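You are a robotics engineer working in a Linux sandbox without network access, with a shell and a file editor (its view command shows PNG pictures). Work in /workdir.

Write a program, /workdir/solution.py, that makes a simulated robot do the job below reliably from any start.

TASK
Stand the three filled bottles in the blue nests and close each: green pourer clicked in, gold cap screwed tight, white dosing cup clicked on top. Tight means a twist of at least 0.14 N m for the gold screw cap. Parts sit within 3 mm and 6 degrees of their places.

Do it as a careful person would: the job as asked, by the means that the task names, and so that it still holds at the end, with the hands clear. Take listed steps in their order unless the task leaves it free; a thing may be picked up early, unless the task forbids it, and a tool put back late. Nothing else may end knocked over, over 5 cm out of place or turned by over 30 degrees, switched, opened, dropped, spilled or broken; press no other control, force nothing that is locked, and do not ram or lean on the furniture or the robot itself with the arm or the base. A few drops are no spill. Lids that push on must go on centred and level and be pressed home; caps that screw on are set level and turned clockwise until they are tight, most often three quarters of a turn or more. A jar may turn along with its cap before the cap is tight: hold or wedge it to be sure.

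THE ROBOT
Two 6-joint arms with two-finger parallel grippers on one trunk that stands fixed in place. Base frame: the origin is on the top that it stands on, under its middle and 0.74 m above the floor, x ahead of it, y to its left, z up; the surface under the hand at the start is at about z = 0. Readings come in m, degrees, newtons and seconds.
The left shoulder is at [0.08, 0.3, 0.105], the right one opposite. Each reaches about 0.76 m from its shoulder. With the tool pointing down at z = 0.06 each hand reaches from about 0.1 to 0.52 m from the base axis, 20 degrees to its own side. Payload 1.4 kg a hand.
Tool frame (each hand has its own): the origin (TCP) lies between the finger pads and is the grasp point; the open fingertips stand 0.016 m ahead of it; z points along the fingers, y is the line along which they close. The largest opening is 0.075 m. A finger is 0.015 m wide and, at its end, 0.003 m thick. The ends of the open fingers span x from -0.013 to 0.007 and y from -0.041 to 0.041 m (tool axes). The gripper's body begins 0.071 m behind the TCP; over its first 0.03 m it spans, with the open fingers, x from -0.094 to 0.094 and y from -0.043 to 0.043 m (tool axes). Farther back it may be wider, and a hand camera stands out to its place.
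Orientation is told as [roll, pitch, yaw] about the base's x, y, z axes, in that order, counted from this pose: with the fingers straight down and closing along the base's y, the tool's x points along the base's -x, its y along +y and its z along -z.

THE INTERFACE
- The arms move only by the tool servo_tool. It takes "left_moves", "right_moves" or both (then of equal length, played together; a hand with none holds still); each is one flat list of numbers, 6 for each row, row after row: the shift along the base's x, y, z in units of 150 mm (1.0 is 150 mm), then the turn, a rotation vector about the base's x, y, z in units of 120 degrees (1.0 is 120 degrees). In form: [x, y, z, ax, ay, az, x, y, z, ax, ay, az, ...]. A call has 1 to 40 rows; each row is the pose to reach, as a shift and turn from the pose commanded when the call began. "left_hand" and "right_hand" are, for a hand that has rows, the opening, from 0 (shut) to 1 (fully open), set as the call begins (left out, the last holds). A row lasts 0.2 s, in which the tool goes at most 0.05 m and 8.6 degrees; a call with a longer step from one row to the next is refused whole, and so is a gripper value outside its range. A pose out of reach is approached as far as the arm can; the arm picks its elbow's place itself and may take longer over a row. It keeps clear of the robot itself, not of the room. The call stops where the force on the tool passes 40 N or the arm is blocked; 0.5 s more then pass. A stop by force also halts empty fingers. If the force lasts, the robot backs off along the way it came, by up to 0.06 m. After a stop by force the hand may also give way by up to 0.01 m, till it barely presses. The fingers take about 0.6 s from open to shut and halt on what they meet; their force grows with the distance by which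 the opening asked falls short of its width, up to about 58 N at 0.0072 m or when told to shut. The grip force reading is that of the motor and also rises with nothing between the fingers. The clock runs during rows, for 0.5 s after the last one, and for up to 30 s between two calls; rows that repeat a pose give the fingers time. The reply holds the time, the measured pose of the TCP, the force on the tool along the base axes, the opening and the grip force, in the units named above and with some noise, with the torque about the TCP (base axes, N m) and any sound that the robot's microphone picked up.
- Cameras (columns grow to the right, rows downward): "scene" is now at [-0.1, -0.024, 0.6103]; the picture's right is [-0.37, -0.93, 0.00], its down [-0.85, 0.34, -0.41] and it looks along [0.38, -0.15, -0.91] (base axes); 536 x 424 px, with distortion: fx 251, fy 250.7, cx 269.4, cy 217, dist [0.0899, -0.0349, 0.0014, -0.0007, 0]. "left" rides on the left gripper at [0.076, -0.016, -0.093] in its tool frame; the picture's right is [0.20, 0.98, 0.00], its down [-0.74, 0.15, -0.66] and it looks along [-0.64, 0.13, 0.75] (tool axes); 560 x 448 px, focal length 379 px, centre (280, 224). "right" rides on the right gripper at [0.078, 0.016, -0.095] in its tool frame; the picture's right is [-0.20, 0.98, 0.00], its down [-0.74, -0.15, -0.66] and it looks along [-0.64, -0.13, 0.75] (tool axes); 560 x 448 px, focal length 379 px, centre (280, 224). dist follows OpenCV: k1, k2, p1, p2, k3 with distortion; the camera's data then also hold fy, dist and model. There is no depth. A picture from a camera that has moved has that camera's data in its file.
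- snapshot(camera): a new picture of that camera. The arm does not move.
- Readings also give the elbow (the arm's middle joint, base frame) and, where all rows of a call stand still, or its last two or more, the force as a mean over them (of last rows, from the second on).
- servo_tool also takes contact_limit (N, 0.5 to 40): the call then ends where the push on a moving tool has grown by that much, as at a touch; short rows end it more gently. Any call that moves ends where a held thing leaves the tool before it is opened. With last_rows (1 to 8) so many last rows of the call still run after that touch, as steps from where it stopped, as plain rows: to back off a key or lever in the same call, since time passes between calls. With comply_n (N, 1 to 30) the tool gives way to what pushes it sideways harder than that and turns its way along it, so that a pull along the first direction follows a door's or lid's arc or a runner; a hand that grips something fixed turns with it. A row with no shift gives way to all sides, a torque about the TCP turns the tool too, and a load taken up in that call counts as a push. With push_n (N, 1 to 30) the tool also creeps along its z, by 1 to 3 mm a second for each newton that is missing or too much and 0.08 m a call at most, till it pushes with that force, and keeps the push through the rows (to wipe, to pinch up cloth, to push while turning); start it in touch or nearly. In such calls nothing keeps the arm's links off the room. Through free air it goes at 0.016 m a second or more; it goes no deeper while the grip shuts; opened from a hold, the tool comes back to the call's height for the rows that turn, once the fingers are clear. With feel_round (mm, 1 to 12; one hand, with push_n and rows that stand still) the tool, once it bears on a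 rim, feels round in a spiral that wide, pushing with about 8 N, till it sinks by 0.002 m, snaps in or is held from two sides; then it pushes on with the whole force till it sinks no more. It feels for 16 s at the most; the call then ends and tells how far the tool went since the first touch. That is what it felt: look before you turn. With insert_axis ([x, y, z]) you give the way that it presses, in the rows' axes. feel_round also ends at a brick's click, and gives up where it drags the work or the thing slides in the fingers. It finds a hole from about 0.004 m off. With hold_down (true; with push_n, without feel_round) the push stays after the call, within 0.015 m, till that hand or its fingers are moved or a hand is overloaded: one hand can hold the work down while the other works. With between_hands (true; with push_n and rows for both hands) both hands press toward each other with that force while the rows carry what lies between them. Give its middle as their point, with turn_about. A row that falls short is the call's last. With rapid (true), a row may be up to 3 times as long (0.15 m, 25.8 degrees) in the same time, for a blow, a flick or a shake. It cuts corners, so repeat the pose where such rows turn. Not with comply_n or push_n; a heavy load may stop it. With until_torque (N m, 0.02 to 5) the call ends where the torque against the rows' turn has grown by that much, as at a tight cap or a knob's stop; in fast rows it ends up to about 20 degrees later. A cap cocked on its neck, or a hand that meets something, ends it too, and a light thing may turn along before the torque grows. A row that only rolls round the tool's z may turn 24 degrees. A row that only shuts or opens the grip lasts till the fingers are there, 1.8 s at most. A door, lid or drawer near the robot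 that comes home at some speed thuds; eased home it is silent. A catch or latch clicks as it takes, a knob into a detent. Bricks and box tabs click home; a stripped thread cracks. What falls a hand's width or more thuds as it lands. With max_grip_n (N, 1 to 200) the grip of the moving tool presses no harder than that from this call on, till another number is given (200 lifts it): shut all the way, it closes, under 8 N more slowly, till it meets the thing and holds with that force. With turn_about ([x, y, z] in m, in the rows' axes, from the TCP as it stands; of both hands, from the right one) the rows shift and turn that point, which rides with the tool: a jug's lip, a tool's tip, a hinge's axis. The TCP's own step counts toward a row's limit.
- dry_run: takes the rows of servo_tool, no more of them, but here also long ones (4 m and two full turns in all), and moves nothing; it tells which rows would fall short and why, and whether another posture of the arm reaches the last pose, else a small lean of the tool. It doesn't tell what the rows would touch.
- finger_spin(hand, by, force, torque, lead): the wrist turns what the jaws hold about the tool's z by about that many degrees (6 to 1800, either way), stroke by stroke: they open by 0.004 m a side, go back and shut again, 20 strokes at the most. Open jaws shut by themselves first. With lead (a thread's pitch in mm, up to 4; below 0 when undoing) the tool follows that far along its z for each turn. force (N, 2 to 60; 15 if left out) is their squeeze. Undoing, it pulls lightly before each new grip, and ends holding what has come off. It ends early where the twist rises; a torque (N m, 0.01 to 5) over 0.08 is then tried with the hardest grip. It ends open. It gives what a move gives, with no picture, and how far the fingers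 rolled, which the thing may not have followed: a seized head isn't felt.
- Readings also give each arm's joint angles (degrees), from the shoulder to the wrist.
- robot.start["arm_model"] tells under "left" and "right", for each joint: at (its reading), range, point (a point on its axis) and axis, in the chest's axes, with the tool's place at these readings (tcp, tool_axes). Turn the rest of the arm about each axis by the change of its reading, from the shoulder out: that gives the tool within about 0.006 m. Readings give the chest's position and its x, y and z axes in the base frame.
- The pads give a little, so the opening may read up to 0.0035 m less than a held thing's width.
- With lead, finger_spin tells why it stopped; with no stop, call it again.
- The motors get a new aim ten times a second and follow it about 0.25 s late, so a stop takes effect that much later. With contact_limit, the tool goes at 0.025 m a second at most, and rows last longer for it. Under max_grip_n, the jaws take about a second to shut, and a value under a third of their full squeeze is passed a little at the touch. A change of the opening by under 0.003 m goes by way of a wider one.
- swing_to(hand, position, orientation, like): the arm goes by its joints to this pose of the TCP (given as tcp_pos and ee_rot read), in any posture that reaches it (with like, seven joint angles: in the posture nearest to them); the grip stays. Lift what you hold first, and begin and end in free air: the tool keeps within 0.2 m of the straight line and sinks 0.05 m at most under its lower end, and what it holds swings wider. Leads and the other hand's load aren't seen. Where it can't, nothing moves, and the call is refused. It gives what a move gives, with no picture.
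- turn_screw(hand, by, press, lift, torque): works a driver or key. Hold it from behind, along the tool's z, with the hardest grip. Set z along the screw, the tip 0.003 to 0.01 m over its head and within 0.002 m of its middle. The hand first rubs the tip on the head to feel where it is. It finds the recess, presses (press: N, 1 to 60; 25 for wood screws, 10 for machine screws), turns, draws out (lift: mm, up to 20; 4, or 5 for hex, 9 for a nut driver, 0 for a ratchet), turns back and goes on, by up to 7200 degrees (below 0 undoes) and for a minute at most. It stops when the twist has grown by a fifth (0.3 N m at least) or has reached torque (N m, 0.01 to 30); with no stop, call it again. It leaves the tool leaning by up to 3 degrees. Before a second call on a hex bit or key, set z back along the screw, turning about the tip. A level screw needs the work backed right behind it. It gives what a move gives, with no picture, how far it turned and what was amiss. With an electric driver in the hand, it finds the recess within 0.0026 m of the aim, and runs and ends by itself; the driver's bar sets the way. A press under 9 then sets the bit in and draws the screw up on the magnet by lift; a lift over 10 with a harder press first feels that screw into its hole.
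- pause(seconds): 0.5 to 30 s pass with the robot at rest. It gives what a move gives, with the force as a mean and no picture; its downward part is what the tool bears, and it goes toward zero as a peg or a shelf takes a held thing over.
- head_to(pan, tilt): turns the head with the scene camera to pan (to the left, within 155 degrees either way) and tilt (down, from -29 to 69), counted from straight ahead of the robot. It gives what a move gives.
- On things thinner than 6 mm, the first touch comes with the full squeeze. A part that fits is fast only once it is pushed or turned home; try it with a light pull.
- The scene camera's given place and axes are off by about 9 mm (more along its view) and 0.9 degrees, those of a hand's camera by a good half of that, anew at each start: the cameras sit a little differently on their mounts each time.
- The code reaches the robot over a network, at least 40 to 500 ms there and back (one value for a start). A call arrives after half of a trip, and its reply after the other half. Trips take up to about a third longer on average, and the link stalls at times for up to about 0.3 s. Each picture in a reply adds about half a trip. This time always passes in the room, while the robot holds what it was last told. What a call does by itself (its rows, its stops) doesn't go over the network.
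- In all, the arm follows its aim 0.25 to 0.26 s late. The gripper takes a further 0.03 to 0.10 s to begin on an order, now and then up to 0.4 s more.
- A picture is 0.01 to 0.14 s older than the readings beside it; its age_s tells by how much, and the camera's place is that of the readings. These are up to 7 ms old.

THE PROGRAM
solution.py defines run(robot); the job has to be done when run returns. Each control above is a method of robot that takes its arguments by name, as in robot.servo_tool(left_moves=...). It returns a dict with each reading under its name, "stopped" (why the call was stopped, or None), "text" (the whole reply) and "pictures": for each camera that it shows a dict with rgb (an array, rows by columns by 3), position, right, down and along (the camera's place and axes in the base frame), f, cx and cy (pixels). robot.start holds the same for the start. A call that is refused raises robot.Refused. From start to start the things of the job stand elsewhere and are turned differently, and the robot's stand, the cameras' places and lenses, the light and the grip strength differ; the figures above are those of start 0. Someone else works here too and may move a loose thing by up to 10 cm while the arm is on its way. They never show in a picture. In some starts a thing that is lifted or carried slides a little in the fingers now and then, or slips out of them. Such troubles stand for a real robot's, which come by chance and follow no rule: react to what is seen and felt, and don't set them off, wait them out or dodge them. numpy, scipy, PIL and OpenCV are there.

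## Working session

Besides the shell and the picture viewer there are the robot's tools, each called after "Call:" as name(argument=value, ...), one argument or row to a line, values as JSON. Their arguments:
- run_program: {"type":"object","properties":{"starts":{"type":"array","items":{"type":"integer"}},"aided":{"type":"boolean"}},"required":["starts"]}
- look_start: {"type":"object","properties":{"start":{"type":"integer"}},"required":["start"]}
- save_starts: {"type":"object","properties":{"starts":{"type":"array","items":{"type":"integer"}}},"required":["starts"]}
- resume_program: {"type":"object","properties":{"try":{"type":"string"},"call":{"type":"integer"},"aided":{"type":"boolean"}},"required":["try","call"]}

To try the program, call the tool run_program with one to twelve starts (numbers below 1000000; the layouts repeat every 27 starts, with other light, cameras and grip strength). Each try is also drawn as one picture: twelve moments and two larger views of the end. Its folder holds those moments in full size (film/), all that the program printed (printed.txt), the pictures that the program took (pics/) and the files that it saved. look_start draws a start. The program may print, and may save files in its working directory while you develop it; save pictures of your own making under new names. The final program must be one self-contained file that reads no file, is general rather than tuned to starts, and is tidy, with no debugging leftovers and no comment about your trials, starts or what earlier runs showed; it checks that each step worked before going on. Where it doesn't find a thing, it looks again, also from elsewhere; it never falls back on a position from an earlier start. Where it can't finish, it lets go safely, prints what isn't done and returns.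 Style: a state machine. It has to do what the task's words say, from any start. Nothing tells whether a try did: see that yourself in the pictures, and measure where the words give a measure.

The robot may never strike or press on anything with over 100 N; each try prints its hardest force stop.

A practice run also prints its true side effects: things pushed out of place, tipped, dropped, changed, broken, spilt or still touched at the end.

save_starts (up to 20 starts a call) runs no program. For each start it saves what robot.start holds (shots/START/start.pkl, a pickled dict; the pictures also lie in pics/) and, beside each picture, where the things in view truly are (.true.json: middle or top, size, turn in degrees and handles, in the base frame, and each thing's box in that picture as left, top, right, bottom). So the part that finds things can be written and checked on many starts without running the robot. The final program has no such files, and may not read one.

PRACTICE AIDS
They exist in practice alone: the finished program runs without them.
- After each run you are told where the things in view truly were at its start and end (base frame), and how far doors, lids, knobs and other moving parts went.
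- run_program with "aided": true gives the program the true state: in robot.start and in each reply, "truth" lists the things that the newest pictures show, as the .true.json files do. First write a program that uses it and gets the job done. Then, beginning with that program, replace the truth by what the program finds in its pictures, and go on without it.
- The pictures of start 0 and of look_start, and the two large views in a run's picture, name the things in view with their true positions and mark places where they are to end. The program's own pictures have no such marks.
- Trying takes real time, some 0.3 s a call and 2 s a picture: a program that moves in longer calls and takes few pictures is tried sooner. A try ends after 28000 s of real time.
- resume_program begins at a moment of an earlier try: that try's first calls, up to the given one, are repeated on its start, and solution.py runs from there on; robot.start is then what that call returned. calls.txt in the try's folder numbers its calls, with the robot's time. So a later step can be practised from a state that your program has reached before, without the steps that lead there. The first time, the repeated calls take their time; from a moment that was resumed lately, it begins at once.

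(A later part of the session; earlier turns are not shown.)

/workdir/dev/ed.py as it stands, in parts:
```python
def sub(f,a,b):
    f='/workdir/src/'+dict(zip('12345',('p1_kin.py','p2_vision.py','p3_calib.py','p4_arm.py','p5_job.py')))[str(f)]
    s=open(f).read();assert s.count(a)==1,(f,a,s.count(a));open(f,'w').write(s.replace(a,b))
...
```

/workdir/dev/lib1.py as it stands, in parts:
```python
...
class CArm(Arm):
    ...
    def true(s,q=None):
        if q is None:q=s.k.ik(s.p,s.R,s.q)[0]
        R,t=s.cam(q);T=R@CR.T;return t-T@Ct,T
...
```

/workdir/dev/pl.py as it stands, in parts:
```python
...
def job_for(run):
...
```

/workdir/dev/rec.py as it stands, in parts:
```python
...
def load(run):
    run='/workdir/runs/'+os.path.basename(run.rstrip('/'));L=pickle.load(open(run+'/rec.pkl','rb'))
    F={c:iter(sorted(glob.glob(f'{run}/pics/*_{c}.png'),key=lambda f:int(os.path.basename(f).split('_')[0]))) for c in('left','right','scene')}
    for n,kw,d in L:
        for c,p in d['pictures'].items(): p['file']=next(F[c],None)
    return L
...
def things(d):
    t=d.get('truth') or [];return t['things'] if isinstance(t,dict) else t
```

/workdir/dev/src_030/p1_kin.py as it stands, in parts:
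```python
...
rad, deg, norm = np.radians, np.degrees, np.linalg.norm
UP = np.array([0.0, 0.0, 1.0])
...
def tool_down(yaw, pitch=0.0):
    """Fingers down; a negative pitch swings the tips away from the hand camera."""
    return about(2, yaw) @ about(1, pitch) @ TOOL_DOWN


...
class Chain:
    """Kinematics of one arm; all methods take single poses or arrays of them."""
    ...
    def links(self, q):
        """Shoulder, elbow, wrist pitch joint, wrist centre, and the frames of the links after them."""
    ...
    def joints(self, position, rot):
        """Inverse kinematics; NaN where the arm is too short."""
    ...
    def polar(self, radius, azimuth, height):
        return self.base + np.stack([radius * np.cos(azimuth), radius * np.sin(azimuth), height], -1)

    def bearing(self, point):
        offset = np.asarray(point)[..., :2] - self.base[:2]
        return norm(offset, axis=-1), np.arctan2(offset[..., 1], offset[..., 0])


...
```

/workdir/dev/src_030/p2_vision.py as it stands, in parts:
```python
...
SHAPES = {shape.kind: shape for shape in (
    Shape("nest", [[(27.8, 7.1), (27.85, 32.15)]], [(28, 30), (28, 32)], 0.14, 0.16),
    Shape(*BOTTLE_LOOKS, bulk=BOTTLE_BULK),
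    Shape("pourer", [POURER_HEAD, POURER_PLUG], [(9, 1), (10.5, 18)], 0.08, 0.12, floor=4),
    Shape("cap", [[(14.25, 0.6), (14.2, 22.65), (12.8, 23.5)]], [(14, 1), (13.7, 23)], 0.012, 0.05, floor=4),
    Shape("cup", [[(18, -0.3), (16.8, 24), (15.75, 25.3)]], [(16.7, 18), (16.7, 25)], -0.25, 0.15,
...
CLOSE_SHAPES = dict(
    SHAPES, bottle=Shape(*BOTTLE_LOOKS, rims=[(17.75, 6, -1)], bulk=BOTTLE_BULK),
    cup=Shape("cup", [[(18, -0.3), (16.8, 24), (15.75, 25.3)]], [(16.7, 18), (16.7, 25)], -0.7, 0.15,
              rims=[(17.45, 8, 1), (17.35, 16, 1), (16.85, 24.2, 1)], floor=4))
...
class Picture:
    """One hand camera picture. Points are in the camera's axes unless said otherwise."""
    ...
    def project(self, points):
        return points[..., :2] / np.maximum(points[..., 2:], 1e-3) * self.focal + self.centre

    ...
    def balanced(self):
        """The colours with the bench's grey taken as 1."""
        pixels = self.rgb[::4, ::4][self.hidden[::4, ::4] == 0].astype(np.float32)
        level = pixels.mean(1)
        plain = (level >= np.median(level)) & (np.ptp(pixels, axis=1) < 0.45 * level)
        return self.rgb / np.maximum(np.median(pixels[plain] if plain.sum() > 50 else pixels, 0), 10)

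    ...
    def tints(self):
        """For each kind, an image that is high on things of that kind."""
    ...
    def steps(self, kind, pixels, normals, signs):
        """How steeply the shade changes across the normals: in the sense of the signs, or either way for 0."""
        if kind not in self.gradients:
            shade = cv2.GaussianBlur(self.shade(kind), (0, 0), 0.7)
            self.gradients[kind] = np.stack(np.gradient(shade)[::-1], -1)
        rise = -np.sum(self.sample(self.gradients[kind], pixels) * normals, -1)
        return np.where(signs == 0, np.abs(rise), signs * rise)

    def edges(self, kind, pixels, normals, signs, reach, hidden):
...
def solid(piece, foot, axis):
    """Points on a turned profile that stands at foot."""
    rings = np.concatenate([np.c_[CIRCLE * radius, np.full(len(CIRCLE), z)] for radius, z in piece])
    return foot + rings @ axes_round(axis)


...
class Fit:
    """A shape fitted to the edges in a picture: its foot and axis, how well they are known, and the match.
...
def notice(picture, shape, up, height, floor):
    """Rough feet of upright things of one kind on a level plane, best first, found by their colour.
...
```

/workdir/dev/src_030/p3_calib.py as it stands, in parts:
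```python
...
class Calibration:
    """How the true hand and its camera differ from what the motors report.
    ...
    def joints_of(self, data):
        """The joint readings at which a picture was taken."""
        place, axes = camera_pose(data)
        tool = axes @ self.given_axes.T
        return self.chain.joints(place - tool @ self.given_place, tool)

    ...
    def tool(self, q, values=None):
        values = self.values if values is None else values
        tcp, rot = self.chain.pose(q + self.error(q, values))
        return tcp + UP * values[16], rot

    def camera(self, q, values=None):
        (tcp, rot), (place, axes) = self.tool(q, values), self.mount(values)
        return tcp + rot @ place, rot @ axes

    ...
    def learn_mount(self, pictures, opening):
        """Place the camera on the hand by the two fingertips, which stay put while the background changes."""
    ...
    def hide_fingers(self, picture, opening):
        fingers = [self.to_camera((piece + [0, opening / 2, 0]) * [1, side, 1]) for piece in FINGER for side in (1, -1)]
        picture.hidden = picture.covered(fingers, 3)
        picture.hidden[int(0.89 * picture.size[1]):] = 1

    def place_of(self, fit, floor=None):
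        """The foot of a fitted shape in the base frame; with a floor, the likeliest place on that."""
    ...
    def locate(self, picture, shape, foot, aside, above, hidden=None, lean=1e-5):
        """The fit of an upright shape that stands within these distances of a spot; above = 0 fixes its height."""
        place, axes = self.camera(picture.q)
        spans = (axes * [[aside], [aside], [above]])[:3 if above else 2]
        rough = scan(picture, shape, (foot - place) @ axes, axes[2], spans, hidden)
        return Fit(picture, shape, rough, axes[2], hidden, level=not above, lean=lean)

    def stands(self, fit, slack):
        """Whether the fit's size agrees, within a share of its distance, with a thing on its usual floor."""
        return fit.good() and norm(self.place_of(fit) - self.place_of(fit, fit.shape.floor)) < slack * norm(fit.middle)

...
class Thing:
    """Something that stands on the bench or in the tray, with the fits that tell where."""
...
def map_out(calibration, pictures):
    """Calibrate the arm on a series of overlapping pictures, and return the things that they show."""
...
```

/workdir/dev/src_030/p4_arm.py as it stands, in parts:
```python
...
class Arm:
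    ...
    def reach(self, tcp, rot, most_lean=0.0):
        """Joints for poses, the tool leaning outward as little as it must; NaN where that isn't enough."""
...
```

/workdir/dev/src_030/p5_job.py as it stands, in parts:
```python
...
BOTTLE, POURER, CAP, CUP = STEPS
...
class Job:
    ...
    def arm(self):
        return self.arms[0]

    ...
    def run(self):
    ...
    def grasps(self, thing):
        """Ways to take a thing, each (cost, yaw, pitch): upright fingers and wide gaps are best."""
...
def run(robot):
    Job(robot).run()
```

View /workdir/dev/m2.png

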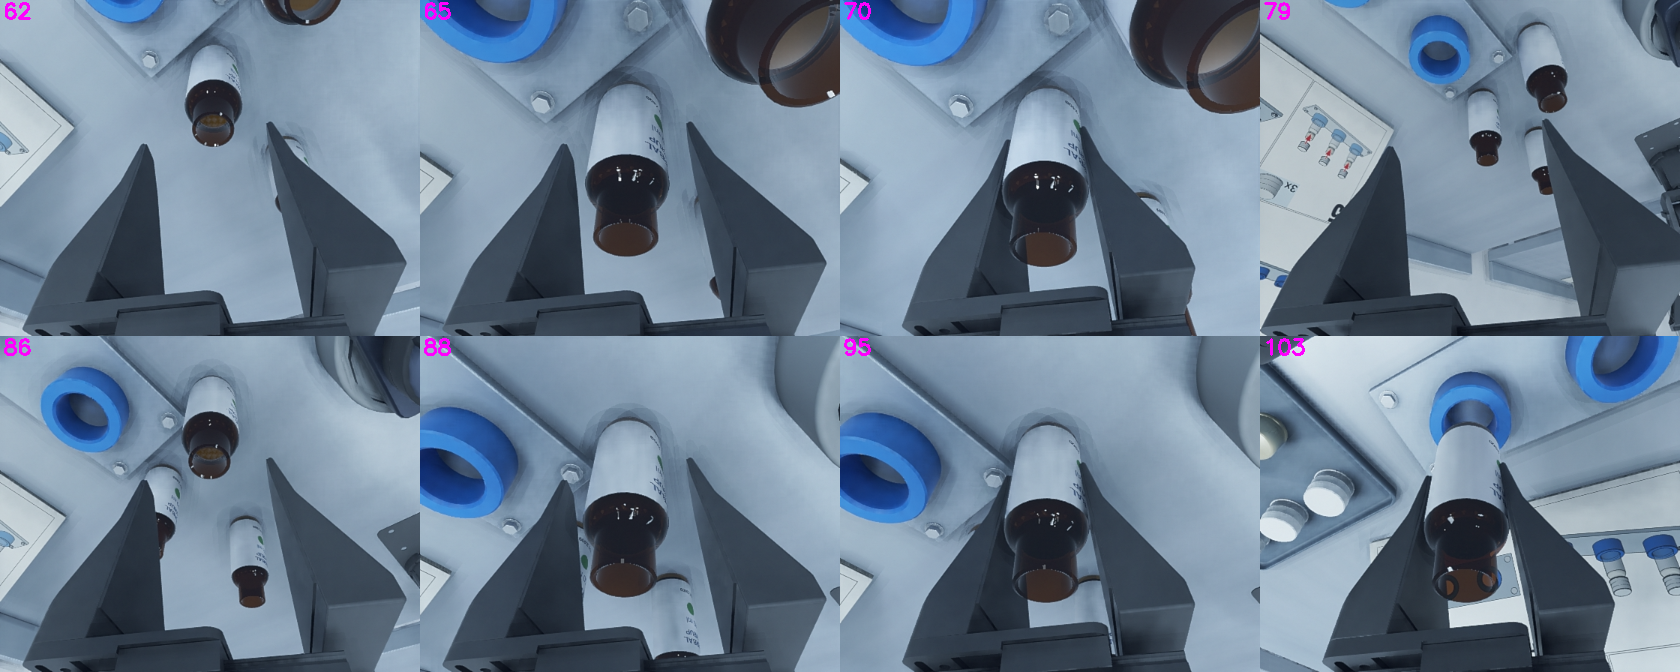

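```bash
cd /workdir/dev && export OMP_NUM_THREADS=1 && cat > moved.py <<'E'
import sys,glob,pickle;sys.path[:0]=['/workdir/src']
from rec import *
np.set_printoptions(precision=3,suppress=True,linewidth=200)
for f in sorted(glob.glob('/workdir/runs/*/rec.pkl')):
    if sys.argv[1:] and not any(f.split('/')[-2].startswith(a) for a in sys.argv[1:]):continue
    L=pickle.load(open(f,'rb'))
    if len(L)<100 or not things(L[0][2]):continue
    known={};out=[]
    for i,(n,kw,d) in enumerate(L):
        if n not in('start','snapshot'):continue
        for t in things(d):
            k=t['name'];c=np.array(t['centre'])
            base={'filled amber bottle':.047,'green pourer':.013,'gold screw cap':.016,'white dosing cup':.017}.get(k)
            if base is None or c[2]>base+.002:continue
            K=known.setdefault(k,[])
            if all(np.linalg.norm(c-x)>.012 for x in K):
                K.append(c)
                if len(K)>3: out.append(f"call {i} {k} tilt {t.get('tilt')} {c} from {np.array(K[:-1])[:,:2].tolist()}")
    print(f.split('/')[-2],len(L),*out,sep='\n    ' if out else ' ')
E
python moved.py
```

```text
021_start3
    1075
    call 270 green pourer tilt 0 [ 0.155 -0.464  0.013] from [[0.14, -0.459], [0.103, -0.513], [0.065, -0.568]]
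022_start3 727
024_start8 794
025_start15 922
025_start16 707
025_start22 679
027_start0 739
027_start1
    701
    call 162 green pourer tilt 0 [ 0.176 -0.07   0.013] from [[0.129, -0.052], [0.142, -0.117], [0.156, -0.181]]
027_start15 1495
027_start2 790
027_start4
    709
    call 364 gold screw cap tilt 0 [ 0.123 -0.529  0.016] from [[0.157, -0.492], [0.171, -0.556], [0.185, -0.621]]
027_start5 792
029_start10
    754
    call 56 filled amber bottle tilt 0 [0.177 0.023 0.047] from [[0.265, 0.083], [0.187, 0.014], [0.126, -0.021]]
029_start11 723
029_start12 718
029_start13 736
029_start42 810
029_start6 743
029_start7 689
029_start9 697
```

Call:
save_starts(
  starts=[53,41,52],
)

```text
shots/53: start.pkl, pics/000_scene.true.json, pics/000_right.true.json, pics/000_left.true.json
shots/41: start.pkl, pics/000_scene.true.json, pics/000_right.true.json, pics/000_left.true.json
shots/52: start.pkl, pics/000_scene.true.json, pics/000_right.true.json, pics/000_left.true.json
```

```bash
cd /workdir/dev && export OMP_NUM_THREADS=1 && cat > raw.py <<'E'
"""Pictures of a run without rec.pkl."""
import sys,glob,json,pickle,os;sys.path[:0]=['/workdir/src']
from p5_job import *
np.set_printoptions(precision=3,suppress=True,linewidth=200)
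def pics(run,hand):
    out={}
    for f in sorted(glob.glob(f'/workdir/runs/{run}/pics/*_{hand}.png'),key=lambda f:int(os.path.basename(f).split('_')[0])):
        d=json.load(open(f[:-3]+'json'));d['rgb']=cv2.imread(f)[...,::-1].copy();out[int(os.path.basename(f).split('_')[0])]=d
    return out
def surveyed(run,hand='right'):
    start=pickle.load(open(f'/workdir/shots/{run.split("start")[1]}/start.pkl','rb'))
    cal=Calibration(Chain(hand),hand,start);D=pics(run,hand);P=[]
    for k in list(D)[1:20]:
        x=Picture(D[k]);x.q=cal.joints_of(D[k]);P.append(x)
    cal.learn_mount(P,.075)
    for x in P: cal.hide_fingers(x,.075)
    return cal,map_out(cal,P),D
def picture(cal,d,opening):
    x=Picture(d);x.q=cal.joints_of(d);cal.hide_fingers(x,opening);return x
E
cat > t53.py <<'E'
from raw import *
cal,th,D=surveyed('030_start53')
for t in th:print(t.kind,t.foot,len(t.fits))
sh=SHAPES['bottle']
for k in (28,171,175,182,186,193,197):
    p=picture(cal,D[k],.06 if k==171 else .075);place,axes=cal.camera(p.q)
    print(k,'noticed',[place+axes@f for f in notice(p,sh,axes[2],place[2],0)])
    f=cal.locate(p,sh,np.array([.08,.139,0]),.015,0)
    inside=p.project(solid(sh.core*[.8,1],f.foot,f.axis)).astype(int).clip(0,[559,447])
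    print('   locate',round(f.match,2),round(f.seen,2),cal.place_of(f),'rgb',np.median(p.balanced[inside[:,1],inside[:,0]],0))
p=picture(cal,D[171],.06)
for xy in((268,120),(268,170),(250,175),(300,170),(262,60),(150,100),(320,70)):print(xy,p.balanced[xy[1]-2:xy[1]+3,xy[0]-2:xy[0]+3].mean((0,1)),p.tints['bottle'][xy[1],xy[0]])
cv2.imwrite('m2.png',np.hstack([cv2.resize((D[k]['rgb'][y:y+200,200:360,::-1].astype(float)*1.6).clip(0,255).astype(np.uint8),None,fx=3,fy=3) for k,y in((171,0),(175,150),(28,248))]))
E
python t53.py
```

```text
pourer [ 0.147 -0.573  0.004] 6
pourer [ 0.147 -0.506  0.004] 8
cap [ 0.214 -0.572  0.004] 8
cap [ 0.214 -0.505  0.004] 8
pourer [ 0.147 -0.44   0.004] 6
cup [ 0.28  -0.57   0.004] 5
cap [ 0.213 -0.439  0.004] 9
cup [ 0.28  -0.504  0.004] 9
cup [ 0.279 -0.438  0.004] 9
nest [ 0.182 -0.093  0.   ] 7
nest [ 0.183 -0.193  0.   ] 5
bottle [0.148 0.004 0.   ] 5
bottle [ 0.236 -0.008 -0.   ] 4
bottle [ 0.065  0.15  -0.   ] 1
nest [ 0.184 -0.293 -0.   ] 3
28 noticed [array([ 0.236, -0.008,  0.   ]), array([0.066, 0.152, 0.   ]), array([0.025, 0.126, 0.   ]), array([0.118, 0.171, 0.   ]), array([ 0.001, -0.033,  0.   ])]
   locate 0.76 0.7 [ 0.065  0.15  -0.   ] rgb [0.193 0.167 0.176]
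171 noticed [array([ 0.063,  0.163, -0.   ])]
   locate 0.14 1.0 [0.066 0.156 0.   ] rgb [0.171 0.144 0.173]
175 noticed [array([0.066, 0.145, 0.   ]), array([0.033, 0.124, 0.   ]), array([ 0.162, -0.108,  0.   ]), array([0.001, 0.025, 0.   ]), array([ 0.01 , -0.013,  0.   ]), array([-0.032,  0.027,  0.   ])]
   locate 0.77 1.0 [ 0.066  0.148 -0.   ] rgb [0.193 0.159 0.185]
182 noticed [array([ 0.063,  0.163, -0.   ]), array([ 0.063,  0.283, -0.   ])]
   locate 0.14 1.0 [0.067 0.154 0.   ] rgb [0.177 0.144 0.169]
186 noticed [array([0.067, 0.145, 0.   ]), array([0.032, 0.124, 0.   ]), array([ 0.161, -0.11 ,  0.   ]), array([-0.033,  0.026,  0.   ]), array([ 0.007, -0.022,  0.   ]), array([-0.001,  0.024,  0.   ]), array([-0.028, -0.04 ,  0.   ])]
   locate 0.76 1.0 [ 0.065  0.147 -0.   ] rgb [0.199 0.163 0.182]
193 noticed [array([ 0.063,  0.163, -0.   ]), array([ 0.063,  0.28 , -0.   ])]
   locate 0.18 1.0 [0.066 0.156 0.   ] rgb [0.141 0.133 0.166]
197 noticed [array([ 0.066,  0.148, -0.   ]), array([ 0.161, -0.109, -0.   ]), array([ 0.03 ,  0.121, -0.   ]), array([-0.033,  0.028, -0.   ]), array([ 0.007, -0.019, -0.   ])]
   locate 0.75 1.0 [ 0.065  0.147 -0.   ] rgb [0.189 0.164 0.185]
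(268, 120) [0.127 0.13  0.163] 1.2447191
(268, 170) [0.237 0.258 0.288] 0.8423908
(250, 175) [0.166 0.185 0.216] 1.0365647
(300, 170) [0.269 0.289 0.319] 0.76950055
(262, 60) [0.167 0.141 0.166] 1.3554169
(150, 100) [0.739 0.774 0.808] 0.0318216
(320, 70) [0.443 0.47  0.499] 0.45781362
```

View /workdir/dev/m2.png

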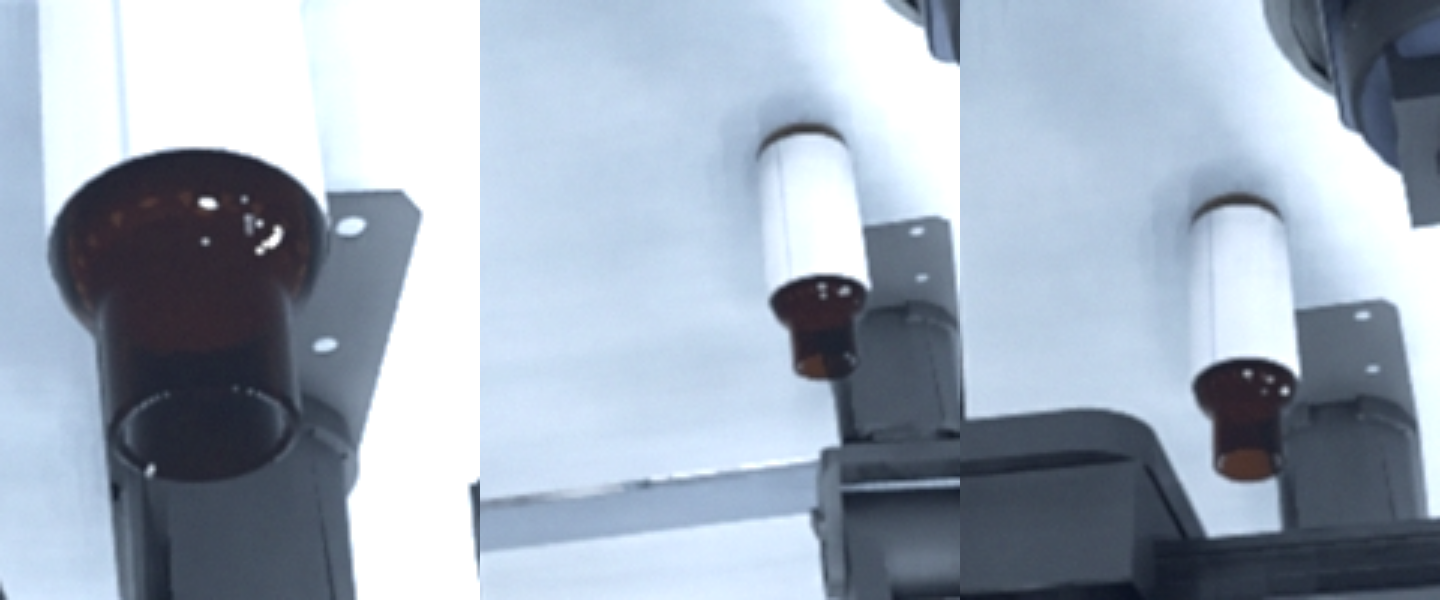

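```bash
cd /workdir/dev && export OMP_NUM_THREADS=1 && cat > t53.py <<'E'
from raw import *
cal,th,D=surveyed('030_start53')
sh=SHAPES['bottle']
for k in (171,182,193,204,215,226):
    p=picture(cal,D[k],.06);place,axes=cal.camera(p.q)
    tcp,rot=cal.tool(p.q);print(k,'tcp',tcp,'z',rot[:,2])
    for s in (sh,CLOSE_SHAPES['bottle']):
        f=cal.locate(p,s,np.array([.066,.148,0]),.012,.012)
        print('   locate',round(f.match,2),round(f.seen,2),cal.place_of(f))
    for foot in notice(p,sh,axes[2],place[2],0):
        f=Fit(p,sh,foot,axes[2],reaches=(6,4,2.5,2));print('   detect',round(f.match,2),cal.place_of(f),cal.stands(f,.06))
E
python t53.py
```

```text
171 tcp [0.064 0.151 0.129] z [-0.121  0.495 -0.86 ]
   locate 0.62 1.0 [0.065 0.148 0.01 ]
   locate 0.62 0.8 [0.065 0.148 0.01 ]
   detect 0.62 [0.065 0.148 0.01 ] False
182 tcp [0.066 0.152 0.13 ] z [-0.124  0.491 -0.862]
   locate 0.61 1.0 [0.065 0.147 0.01 ]
   locate 0.61 0.8 [0.065 0.147 0.01 ]
   detect 0.6 [0.065 0.147 0.01 ] False
   detect 0.24 [ 0.062  0.287 -0.001] False
193 tcp [0.064 0.151 0.129] z [-0.118  0.493 -0.862]
   locate 0.61 1.0 [0.065 0.148 0.009]
   locate 0.61 0.8 [0.065 0.148 0.009]
   detect 0.61 [0.065 0.148 0.009] False
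   detect 0.23 [ 0.062  0.292 -0.003] False
204 tcp [0.067 0.152 0.129] z [-0.117  0.493 -0.862]
   locate 0.6 1.0 [0.065 0.148 0.01 ]
   locate 0.6 0.8 [0.065 0.148 0.01 ]
   detect 0.61 [0.065 0.148 0.01 ] False
   detect 0.22 [0.062 0.278 0.001] False
215 tcp [0.067 0.152 0.128] z [-0.122  0.494 -0.861]
   locate 0.62 1.0 [0.065 0.147 0.01 ]
   locate 0.62 0.8 [0.065 0.147 0.01 ]
   detect 0.62 [0.065 0.147 0.01 ] False
   detect 0.0 [0.063 0.268 0.004] False
226 tcp [0.067 0.151 0.131] z [-0.118  0.495 -0.861]
   locate 0.6 1.0 [0.065 0.148 0.009]
   locate 0.6 0.8 [0.065 0.148 0.009]
   detect 0.6 [0.065 0.148 0.009] False
   detect 0.22 [0.063 0.278 0.002] False
```

```bash
cd /workdir/dev && export OMP_NUM_THREADS=1 && cat ed.py && cat g4.py | head -60 && (time python v7.py > v7_before.txt); cut -c1-260 v7_before.txt
```

```text
def sub(f,a,b):
    f='/workdir/src/'+dict(zip('12345',('p1_kin.py','p2_vision.py','p3_calib.py','p4_arm.py','p5_job.py')))[str(f)]
    s=open(f).read();assert s.count(a)==1,(f,a,s.count(a));open(f,'w').write(s.replace(a,b))
def swap(f,start,end,new):
    f='/workdir/src/'+dict(zip('12345',('p1_kin.py','p2_vision.py','p3_calib.py','p4_arm.py','p5_job.py')))[str(f)]
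    s=open(f).read();assert s.count(start)==1,(start,s.count(start));a=s.index(start);b=s.index(end,a+1);open(f,'w').write(s[:a]+new+s[b:])
from pl import *
for run in('018_start15','019_start16','019_start5','019_start22'):
    j=job_for(run);j.part=BOTTLE;ch=j.arm.chain;j.arm.q=j.arm.reach(j.nests[1].foot+UP*.13,tool_down(ch.bearing(j.nests[1].foot)[1]))
    for t in j.loose('bottle'):
        W=j.grasps(t);r,az=ch.bearing(t.foot)
        for c,y,p in sorted(W)[:2]:
            t0=time.time();pl=j.planner(.06);w=pl.route(j.column(t.foot,y,p)[0]);o=''
            for q in (w if w is not None else []):
                tcp,rot=j.calibration.tool(q);a,b=ch.bearing(tcp);o+=f' ({a*100:.0f},{deg(b):.0f},{tcp[2]*100:.0f},{deg(wrap(yaw_of(rot)-b)):.0f})'
            print(run,t.foot[:2],f't{time.time()-t0:.1f}',o,w is not None and round(pl.clearance(np.vstack([j.arm.q,w])),3))
018_start15 t=6 n=72 res [1.19 3.   5.27] off [ 0.48 -0.07  1.51 -0.86 -4.28 -1.51  0.07  0.11 -0.69  0.21 -0.24 -0.13] [ 8.28  1.81  5.63 -0.37]
  bot5(-5,2,-0) bot1(-8,6,0) bot1(-4,11,-0) cap7(-10,1,4) cap8(-10,0,4) cap6(-11,-0,4) cup6(-9,1,4) cup6(-11,0,4) cup5(-10,1,4) nes3(138,-148,0) nes3(138,-248,0) nes4(136,-349,-0) pou7(-10,1,4) pou6(-11,0,4) pou4(-11,-1,4) 
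   depth% nest -0.4+-0.2 bottle 1.0+-1.2 pourer 1.0+-0.9 cap -0.5+-0.6 cup -0.1+-1.2
018_start25 t=5 n=69 res [0.96 1.75 4.83] off [ 0.63 -0.68 -0.86  1.56  4.27  0.47  0.06  0.05 -0.85  0.55  0.21 -0.19] [-5.21 -0.08  5.91 -0.7 ]
  bot6(8,-1,0) bot2(7,-2,0) bot7(7,2,-2) cap6(3,1,4) cap5(1,2,4) cap4(1,1,4) cup4(2,2,4) cup4(2,3,4) cup3(1,3,4) nes4(159,-149,0) nes3(159,-250,0) nes3(160,-350,0) pou8(2,1,4) pou6(2,1,4) pou4(1,1,4) 
   depth% nest -0.4+-0.2 bottle 0.5+-0.8 pourer 1.4+-1.0 cap 0.2+-0.4 cup -1.0+-0.2
019_start1 t=6 n=61 res [1.03 2.16 3.59] off [ 0.09  0.26  1.07 -0.03  1.62 -0.92  0.01  0.04 -1.07  0.17  0.3  -0.27] [-0.06  2.29  3.69 -0.2 ]
  bot3(-7,-1,0) bot8(-8,-2,-2) bot5(-7,-1,0) cap4(-10,0,4) cap4(-10,0,4) cap3(-10,1,4) cup6(-10,-0,4) cup2(-12,1,4) cup1(-12,3,4) nes7(186,100,0) nes5(186,200,-0) nes4(187,299,-0) pou3(-10,-1,4) pou3(-10,-0,4) pou3(-11,-1,4) 
   depth% nest 0.6+-0.4 bottle 1.7+-0.8 pourer 2.0+-0.8 cap -0.0+-0.7 cup 0.4+-1.9
019_start3 t=7 n=82 res [1.06 2.55 4.03] off [ 0.74 -1.01  1.06  0.82 -4.16 -1.83  0.15  0.2  -0.18  0.19 -0.12  0.36] [ 4.05  6.68 -5.97 -0.86]
  bot4(-2,5,-0) bot4(-2,5,1) bot2(-2,6,0) cap7(-3,2,4) cap8(-3,3,4) cap7(-2,3,4) cup7(-3,3,4) cup6(-3,3,4) cup6(-3,3,4) nes6(192,-96,0) nes4(192,-196,-0) nes3(193,-296,-0) pou7(-4,2,4) pou5(-4,2,4) pou6(-2,3,4) 
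   depth% nest -0.2+-0.3 bottle 0.6+-0.6 pourer 0.4+-1.2 cap 0.5+-0.6 cup -0.3+-2.2
019_start5 t=7 n=68 res [1.42 2.47 3.51] off [-0.11 -0.85 -1.91  0.84  1.85 -1.18  0.07  0.08  0.04 -0.1   0.62 -0.19] [ 2.13  2.84 -3.95 -0.85]
  bot4(12,2,-0) bot4(12,3,-0) bot2(11,3,-0) cap6(11,-1,4) cap6(11,-1,4) cap4(11,-1,4) cup5(11,-2,4) cup5(10,-2,4) cup8(10,-0,4) nes5(207,-149,0) nes4(206,-249,-0) nes3(206,-350,-0) pou5(10,-0,4) pou4(10,-1,4) pou3(9,-3,4) 
   depth% nest -0.0+-0.3 bottle 1.3+-0.5 pourer 1.1+-1.4 cap -1.2+-0.6 cup -1.3+-1.2
019_start8 t=5 n=67 res [1.39 2.14 3.39] off [-0.29  0.25  0.02 -2.06 -0.97 -0.11 -0.01 -0.   -0.8   0.17 -0.41  0.25] [-7.65  0.77 10.15  0.07]
  bot2(-5,-0,0) bot3(-6,-4,0) bot7(-4,-4,-1) cap5(2,-4,4) cap6(3,-5,4) cap3(3,-6,4) cup5(3,-2,4) cup4(3,-2,4) cup3(4,-3,4) nes4(156,-154,0) nes3(154,-253,0) nes4(153,-352,-0) pou7(1,-5,4) pou5(3,-6,4) pou6(2,-6,4) 
   depth% nest 0.1+-0.2 bottle 1.7+-0.9 pourer 2.0+-1.0 cap -0.2+-0.8 cup -0.5+-2.0
019_start16 t=6 n=75 res [1.75 2.85 6.13] off [-0.69  0.61  1.43 -1.21  0.67 -0.16 -0.    0.15 -1.24 -0.4  -0.33  0.16] [-7.65  2.47  1.59 -1.19]
  bot5(-11,1,0) bot3(-13,-0,-0) bot2(-12,2,0) cap8(-7,-3,4) cap5(-7,-2,4) cap7(-7,-2,4) cup7(-7,-1,4) cup8(-7,-1,4) cup4(-6,-2,4) nes3(145,150,0) nes3(146,250,0) nes4(146,350,-0) pou7(-8,-4,4) pou6(-6,-3,4) pou3(-7,-4,4) 
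   depth% nest 0.4+-0.3 bottle 2.4+-0.4 pourer 2.5+-1.0 cap -0.2+-0.4 cup 0.3+-1.4
019_start20 t=7 n=72 res [1.05 2.02 3.22] off [ 0.1  -0.78 -0.77  0.02  1.98 -1.99  0.13  0.15 -0.15  0.08 -0.33 -0.16] [ 1.78  0.05 -2.09 -0.41]
  bot2(8,-0,-0) bot1(9,3,-0) bot3(8,1,0) cap7(2,-3,4) cap6(3,-3,4) cap4(3,-2,4) cap1(-23,727,4) cup7(4,-3,4) cup7(3,-4,4) cup7(3,-3,4) cup1(209,195,4) nes5(201,-101,0) nes4(201,-202,0) nes5(200,-302,-0) pou5(2,-2,4) pou5(2,-4,4) pou2(3,-2,4) 
   depth% nest -0.3+-0.3 bottle 1.6+-0.6 pourer 0.3+-0.5 cap -0.3+-0.6 cup -0.4+-0.7
019_start22 t=6 n=70 res [1.2  2.18 2.76] off [ 0.11 -1.06 -1.01 -1.54 -2.55 -1.88  0.05  0.03 -0.17  0.39 -0.13  0.34] [ 3.14  6.63 -9.41 -0.22]
  bot5(12,-1,0) bot1(13,-1,-0) bot2(12,-1,-0) cap8(6,-2,4) cap7(6,-1,4) cap4(7,-2,4) cup7(6,-3,4) cup6(7,-2,4) cup7(7,-2,4) nes4(206,-101,-0) nes4(205,-202,0) nes2(204,-302,-0) pou5(6,-2,4) pou6(6,-2,4) pou2(6,-2,4) 
   depth% nest 0.2+-0.3 bottle 1.9+-0.5 pourer 1.7+-1.1 cap -0.7+-0.6 cup -0.9+-0.5
019_start26 t=7 n=95 res [1.34 2.67 3.68] off [-0.1   0.49  2.18  2.71 -3.22 -1.21  0.02  0.04 -1.03 -0.64 -0.54 -0.12] [4.38 0.62 1.46 0.31]
  bot5(-14,7,0) bot4(-15,7,0) bot1(-15,12,-0) cap8(-10,7,4) cap7(-9,7,4) cap9(-11,8,4) cup5(-9,8,4) cup9(-10,8,4) cup9(-11,8,4) nes7(181,-93,0) nes5(182,-193,0) nes4(182,-293,0) pou9(-10,6,4) pou7(-10,6,4) pou6(-11,7,4) 
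   depth% nest 0.1+-0.3 bottle 1.5+-0.6 pourer 0.8+-1.0 cap -0.1+-0.5 cup -0.3+-1.9
real	0m39.326s
user	1m3.438s
sys	0m2.091s
```

```bash
cd /workdir/dev && export OMP_NUM_THREADS=1 && cat pl.py && cat > reachmap.py <<'E'
from pl import *
j=job_for('019_start26');j.part=BOTTLE;ch=j.arm.chain;j.arm.q=j.arm.reach(j.nests[1].foot+UP*.13,tool_down(ch.bearing(j.nests[1].foot)[1]))
j.things=[t for t in j.things if t.kind!='bottle']
print('     '+' '.join(f'{y*100:3.0f}' for y in np.arange(-.1,.31,.03)))
for x in np.arange(.42,-.1,-.03):
    o=''
    for y in np.arange(-.1,.31,.03):
        t=Thing(SHAPES['bottle'],np.array([x,y,0.]));W=j.grasps(t)
        o+=f' {-deg(min(W)[2]):3.0f}' if W else '   .'
    print(f'{x*100:4.0f}'+o)
E
time python reachmap.py; python - <<'E'
import json,glob
for f in sorted(glob.glob('/workdir/shots/*/pics/000_scene.true.json'),key=lambda f:int(f.split('/')[3])):
    n=int(f.split('/')[3])
    if n>26:continue
    t=json.load(open(f));t=t['things'] if isinstance(t,dict) else t
    print(n,[[round(v*100) for v in x['centre'][:2]] for x in t if 'amber' in x['name']],[([round(v*100) for v in x['centre'][:2]],x['yaw']) for x in t if 'leaflet' in x['name']])
E
```

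```text
"""offline job with a surveyed map and a robot that accepts everything"""
from v7 import *
import p5_job as J
from p5_job import *
J.trace=lambda *a:None
Arm.allowed=lambda s,p:np.ones(len(p),bool)
def job_for(run):
    fn=f'/tmp/map_{run}.pkl'
    if not os.path.exists(fn):
        cal,P,T=prep(run);th=map_out(cal,P)
        for t in th:t.fits=[None]*len(t.fits)
        pickle.dump((cal,th),open(fn,'wb'))
    cal,th=pickle.load(open(fn,'rb'))
    class R:start=load(run)[0][2]
    R.start['pictures']['scene']['rgb']=rgb(R.start['pictures']['scene'])
    j=Job(R);j.arm.calibration=cal;j.things=th;j.nests=[t for t in th if t.kind=='nest'];j.arm.q=j.view(j.arm,.2,0,.17,0,0);return j
if __name__=='__main__':
  for run in('018_start15','019_start16'):
    j=job_for(run);j.part=BOTTLE
    for t in j.loose('bottle'):
        W=j.grasps(t);r,az=j.arm.chain.bearing(t.foot);print(run,t.foot,'r',r.round(3),len(W))
        pl=j.planner(.06,without=t)
        print('  gaps',[(k,int(1e3*pl.clearance(j.column(t.foot,az+rad(k),0)))) for k in range(-105,106,15)])
        print('  route',[(int(deg(y-az)),int(deg(p)),j.planner(.06).route(j.column(t.foot,y,p)[0]) is not None) for c,y,p in sorted(W)[:6]])
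     -10  -7  -4  -1   2   5   8  11  14  17  20  23  26  29
  42  -0  -0  -0  -0  -0  20  20  30  30  40  40   .   .   .
  39  -0  -0  -0  -0  -0  -0  20  20  30  30  40  40   .   .
  36  -0  -0  -0  -0  -0  -0  -0  20  20  30  40  40   .   .
  33  -0  -0  -0  -0  -0  -0  -0  -0  20  30  30  40  40   .
  30  -0  -0  -0  -0  -0  -0  -0  -0  20  20  30  40  40   .
  27  -0  -0  -0  -0  -0  -0  -0  -0  -0  20  30  30  40   .
  24  -0  -0  -0  -0  -0  -0  -0  -0  -0  20  20  30  40  40
  21  -0  -0  -0  -0  -0  -0  -0  -0  -0  -0  20  30  30  40
  18  40  -0  -0  -0  -0  -0  -0  -0  -0  10  20  30  40  40
  15  -0  -0  -0  -0  -0  -0  -0  -0  -0  10  30  40   .   .
  12  -0  -0  -0  -0  -0  -0  -0  -0  -0  -0  40  40   .   .
   9  -0  -0  -0  -0  -0  -0  -0  -0  -0  -0  40   .   .   .
   6  -0  -0  20  30  20  -0  -0  -0  -0  30  40   .   .   .
   3  -0  30   .   .   .   .  -0  -0  -0  -0  40   .   .   .
   0  -0  30   .   .   .   .  -0  -0  -0  -0  40  40   .   .
  -3  -0  30   .   .   .   .  10  -0  10  10  30  40   .   .
  -6  -0  -0   .   .   .   .  -0  -0  -0  -0  30  30   .   .
  -9  -0  -0  40   .   .   .  40  -0  -0  30  40  40  40   .
0 [[25, 7], [19, 16], [10, 7]] []
1 [[29, 41], [6, 44], [14, 42]] [([49, 10], -94.0)]
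2 [[20, 6], [27, 14], [12, -3]] [([49, -14], -93.0)]
3 [[12, -8], [18, 6], [10, 2]] []
4 [[21, 4], [20, 14], [9, 4]] []
5 [[18, 10], [5, -8]] [([41, -29], -92.0)]
6 [[20, 6], [12, 16], [11, -3]] [([44, -10], -103.0)]
7 [[20, 7], [27, 6], [14, -2]] []
8 [[2, -50], [28, -61], [35, -47]] []
9 [[34, 6], [18, 13], [12, 2]] [([45, -26], -101.0)]
10 [[26, 8], [19, 1], [13, -2]] []
11 [[21, -7], [10, 6], [1, -9]] [([44, -18], -106.0)]
12 [[20, -2], [20, 10], [10, -7]] [([48, -18], -81.0)]
13 [[23, 1], [10, 13], [15, 0]] []
14 [[20, -2], [20, 9], [12, -4]] []
15 [[16, -2], [5, 12], [-6, -10]] []
16 [[5, -9], [33, 0]] []
17 [[15, -1], [27, 10]] [([45, -16], -78.0)]
18 [[29, -1], [22, 2], [23, 8]] [([50, -18], -97.0)]
19 [[32, -3], [29, 5], [6, -8]] [([42, -33], -82.0)]
20 [[24, 9], [17, 16], [16, 9]] []
21 [[13, -1], [20, 13], [7, 7]] []
22 [] []
23 [[29, 2], [21, 2], [6, 7]] [([47, -12], -82.0)]
24 [[26, -1], [23, 16], [18, 7]] [([46, -22], -79.0)]
25 [[2, -47], [12, -54], [29, -41]] []
26 [[25, -2], [8, 14], [16, 0]] [([40, -7], -92.0)]
real	0m18.362s
user	0m18.277s
sys	0m0.052s
```

```bash
cd /workdir/dev && export OMP_NUM_THREADS=1 && cat > e1.py <<'E'
from ed import *
sub(2,"""            self.gradients[kind] = np.stack(np.gradient(shade)[::-1], -1)
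""","""            self.gradients[kind] = np.stack(np.gradient(shade)[::-1], -1)
            if kind == "bottle":  # dark glass before dark things shows only faint edges
                self.gradients[kind] *= np.clip(4 / (0.1 - cv2.blur(cv2.erode(shade, np.ones((9, 9))), (5, 5))), 1, 4)[..., None]
""")
E
python e1.py; python t53.py | head -9; python v7.py > v7_after.txt; grep -o "bot[0-9]*([^)]*)" v7_before.txt | tr '\n' ' '; echo; echo; grep -o "bot[0-9]*([^)]*)" v7_after.txt | tr '\n' ' '; echo; grep -o "bottle [^ ]*" v7_before.txt | tr '\n' ' '; echo; grep -o "bottle [^ ]*" v7_after.txt| tr '\n' ' '; python - <<'E'
import sys;sys.path[:0]=['/workdir/src']
from p5_job import *
np.set_printoptions(precision=3,suppress=True)
ch=Chain('left')
for r,z in((.19,.165),(.24,.165),(.28,.165),(.32,.165)):
    q=ch.joints(ch.polar(r,rad(75),z),tool_down(rad(75)));print(r,deg(q).round(),np.array(ch.links(q)[0]).round(3).tolist())
E
```

```text
171 tcp [0.064 0.151 0.129] z [-0.121  0.495 -0.86 ]
   locate 0.65 1.0 [0.065 0.148 0.01 ]
   locate 0.65 0.8 [0.065 0.148 0.01 ]
   detect 0.66 [0.065 0.148 0.01 ] False
182 tcp [0.066 0.152 0.13 ] z [-0.124  0.491 -0.862]
   locate 0.64 1.0 [0.065 0.147 0.01 ]
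   locate 0.64 0.8 [0.065 0.147 0.01 ]
   detect 0.65 [0.065 0.147 0.01 ] False
   detect 0.24 [ 0.062  0.288 -0.001] False
bot5(-5,2,-0) bot1(-8,6,0) bot1(-4,11,-0) bot6(8,-1,0) bot2(7,-2,0) bot7(7,2,-2) bot3(-7,-1,0) bot8(-8,-2,-2) bot5(-7,-1,0) bot4(-2,5,-0) bot4(-2,5,1) bot2(-2,6,0) bot4(12,2,-0) bot4(12,3,-0) bot2(11,3,-0) bot2(-5,-0,0) bot3(-6,-4,0) bot7(-4,-4,-1) bot5(-11,1,0) bot3(-13,-0,-0) bot2(-12,2,0) bot2(8,-0,-0) bot1(9,3,-0) bot3(8,1,0) bot5(12,-1,0) bot1(13,-1,-0) bot2(12,-1,-0) bot5(-14,7,0) bot4(-15,7,0) bot1(-15,12,-0) 

bot5(-5,2,-0) bot1(-8,6,0) bot1(-4,11,-0) bot6(8,-1,0) bot2(7,-2,0) bot7(7,2,-2) bot3(-7,-1,0) bot8(-8,-2,-2) bot5(-7,-1,0) bot4(-2,5,-0) bot4(-2,5,1) bot2(-2,6,0) bot4(12,2,-0) bot4(12,3,-0) bot2(11,3,-0) bot2(-5,-0,0) bot3(-6,-4,0) bot7(-4,-4,-1) bot5(-11,1,0) bot3(-13,-0,-0) bot2(-12,2,0) bot2(8,-0,-0) bot1(9,3,-0) bot3(8,1,0) bot5(12,-1,0) bot1(13,-1,-0) bot2(12,-1,-0) bot5(-14,7,0) bot4(-15,7,0) bot1(-15,12,-0) 
bottle 1.0+-1.2 bottle 0.5+-0.8 bottle 1.7+-0.8 bottle 0.6+-0.6 bottle 1.3+-0.5 bottle 1.7+-0.9 bottle 2.4+-0.4 bottle 1.6+-0.6 bottle 1.9+-0.5 bottle 1.5+-0.6 
bottle 1.0+-1.2 bottle 0.5+-0.8 bottle 1.7+-0.8 bottle 0.6+-0.6 bottle 1.3+-0.5 bottle 1.7+-0.9 bottle 2.4+-0.4 bottle 1.6+-0.6 bottle 2.0+-0.5 bottle 1.5+-0.7 0.19 [75. -8. 13. -5. -0.  0.] [[0.065, 0.319, 0.105], [0.056, 0.285, 0.367], [0.121, 0.526, 0.405], [0.121, 0.526, 0.331]]
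0.24 [75.  3.  2. -5. -0.  0.] [[0.065, 0.319, 0.105], [0.069, 0.333, 0.369], [0.134, 0.574, 0.405], [0.134, 0.574, 0.331]]
0.28 [75. 12. -8. -4. -0.  0.] [[0.065, 0.319, 0.105], [0.079, 0.373, 0.363], [0.144, 0.613, 0.405], [0.144, 0.613, 0.331]]
0.32 [ 75.  22. -21.  -1.  -0.   0.] [[0.065, 0.319, 0.105], [0.09, 0.414, 0.35], [0.154, 0.652, 0.405], [0.154, 0.652, 0.331]]
```

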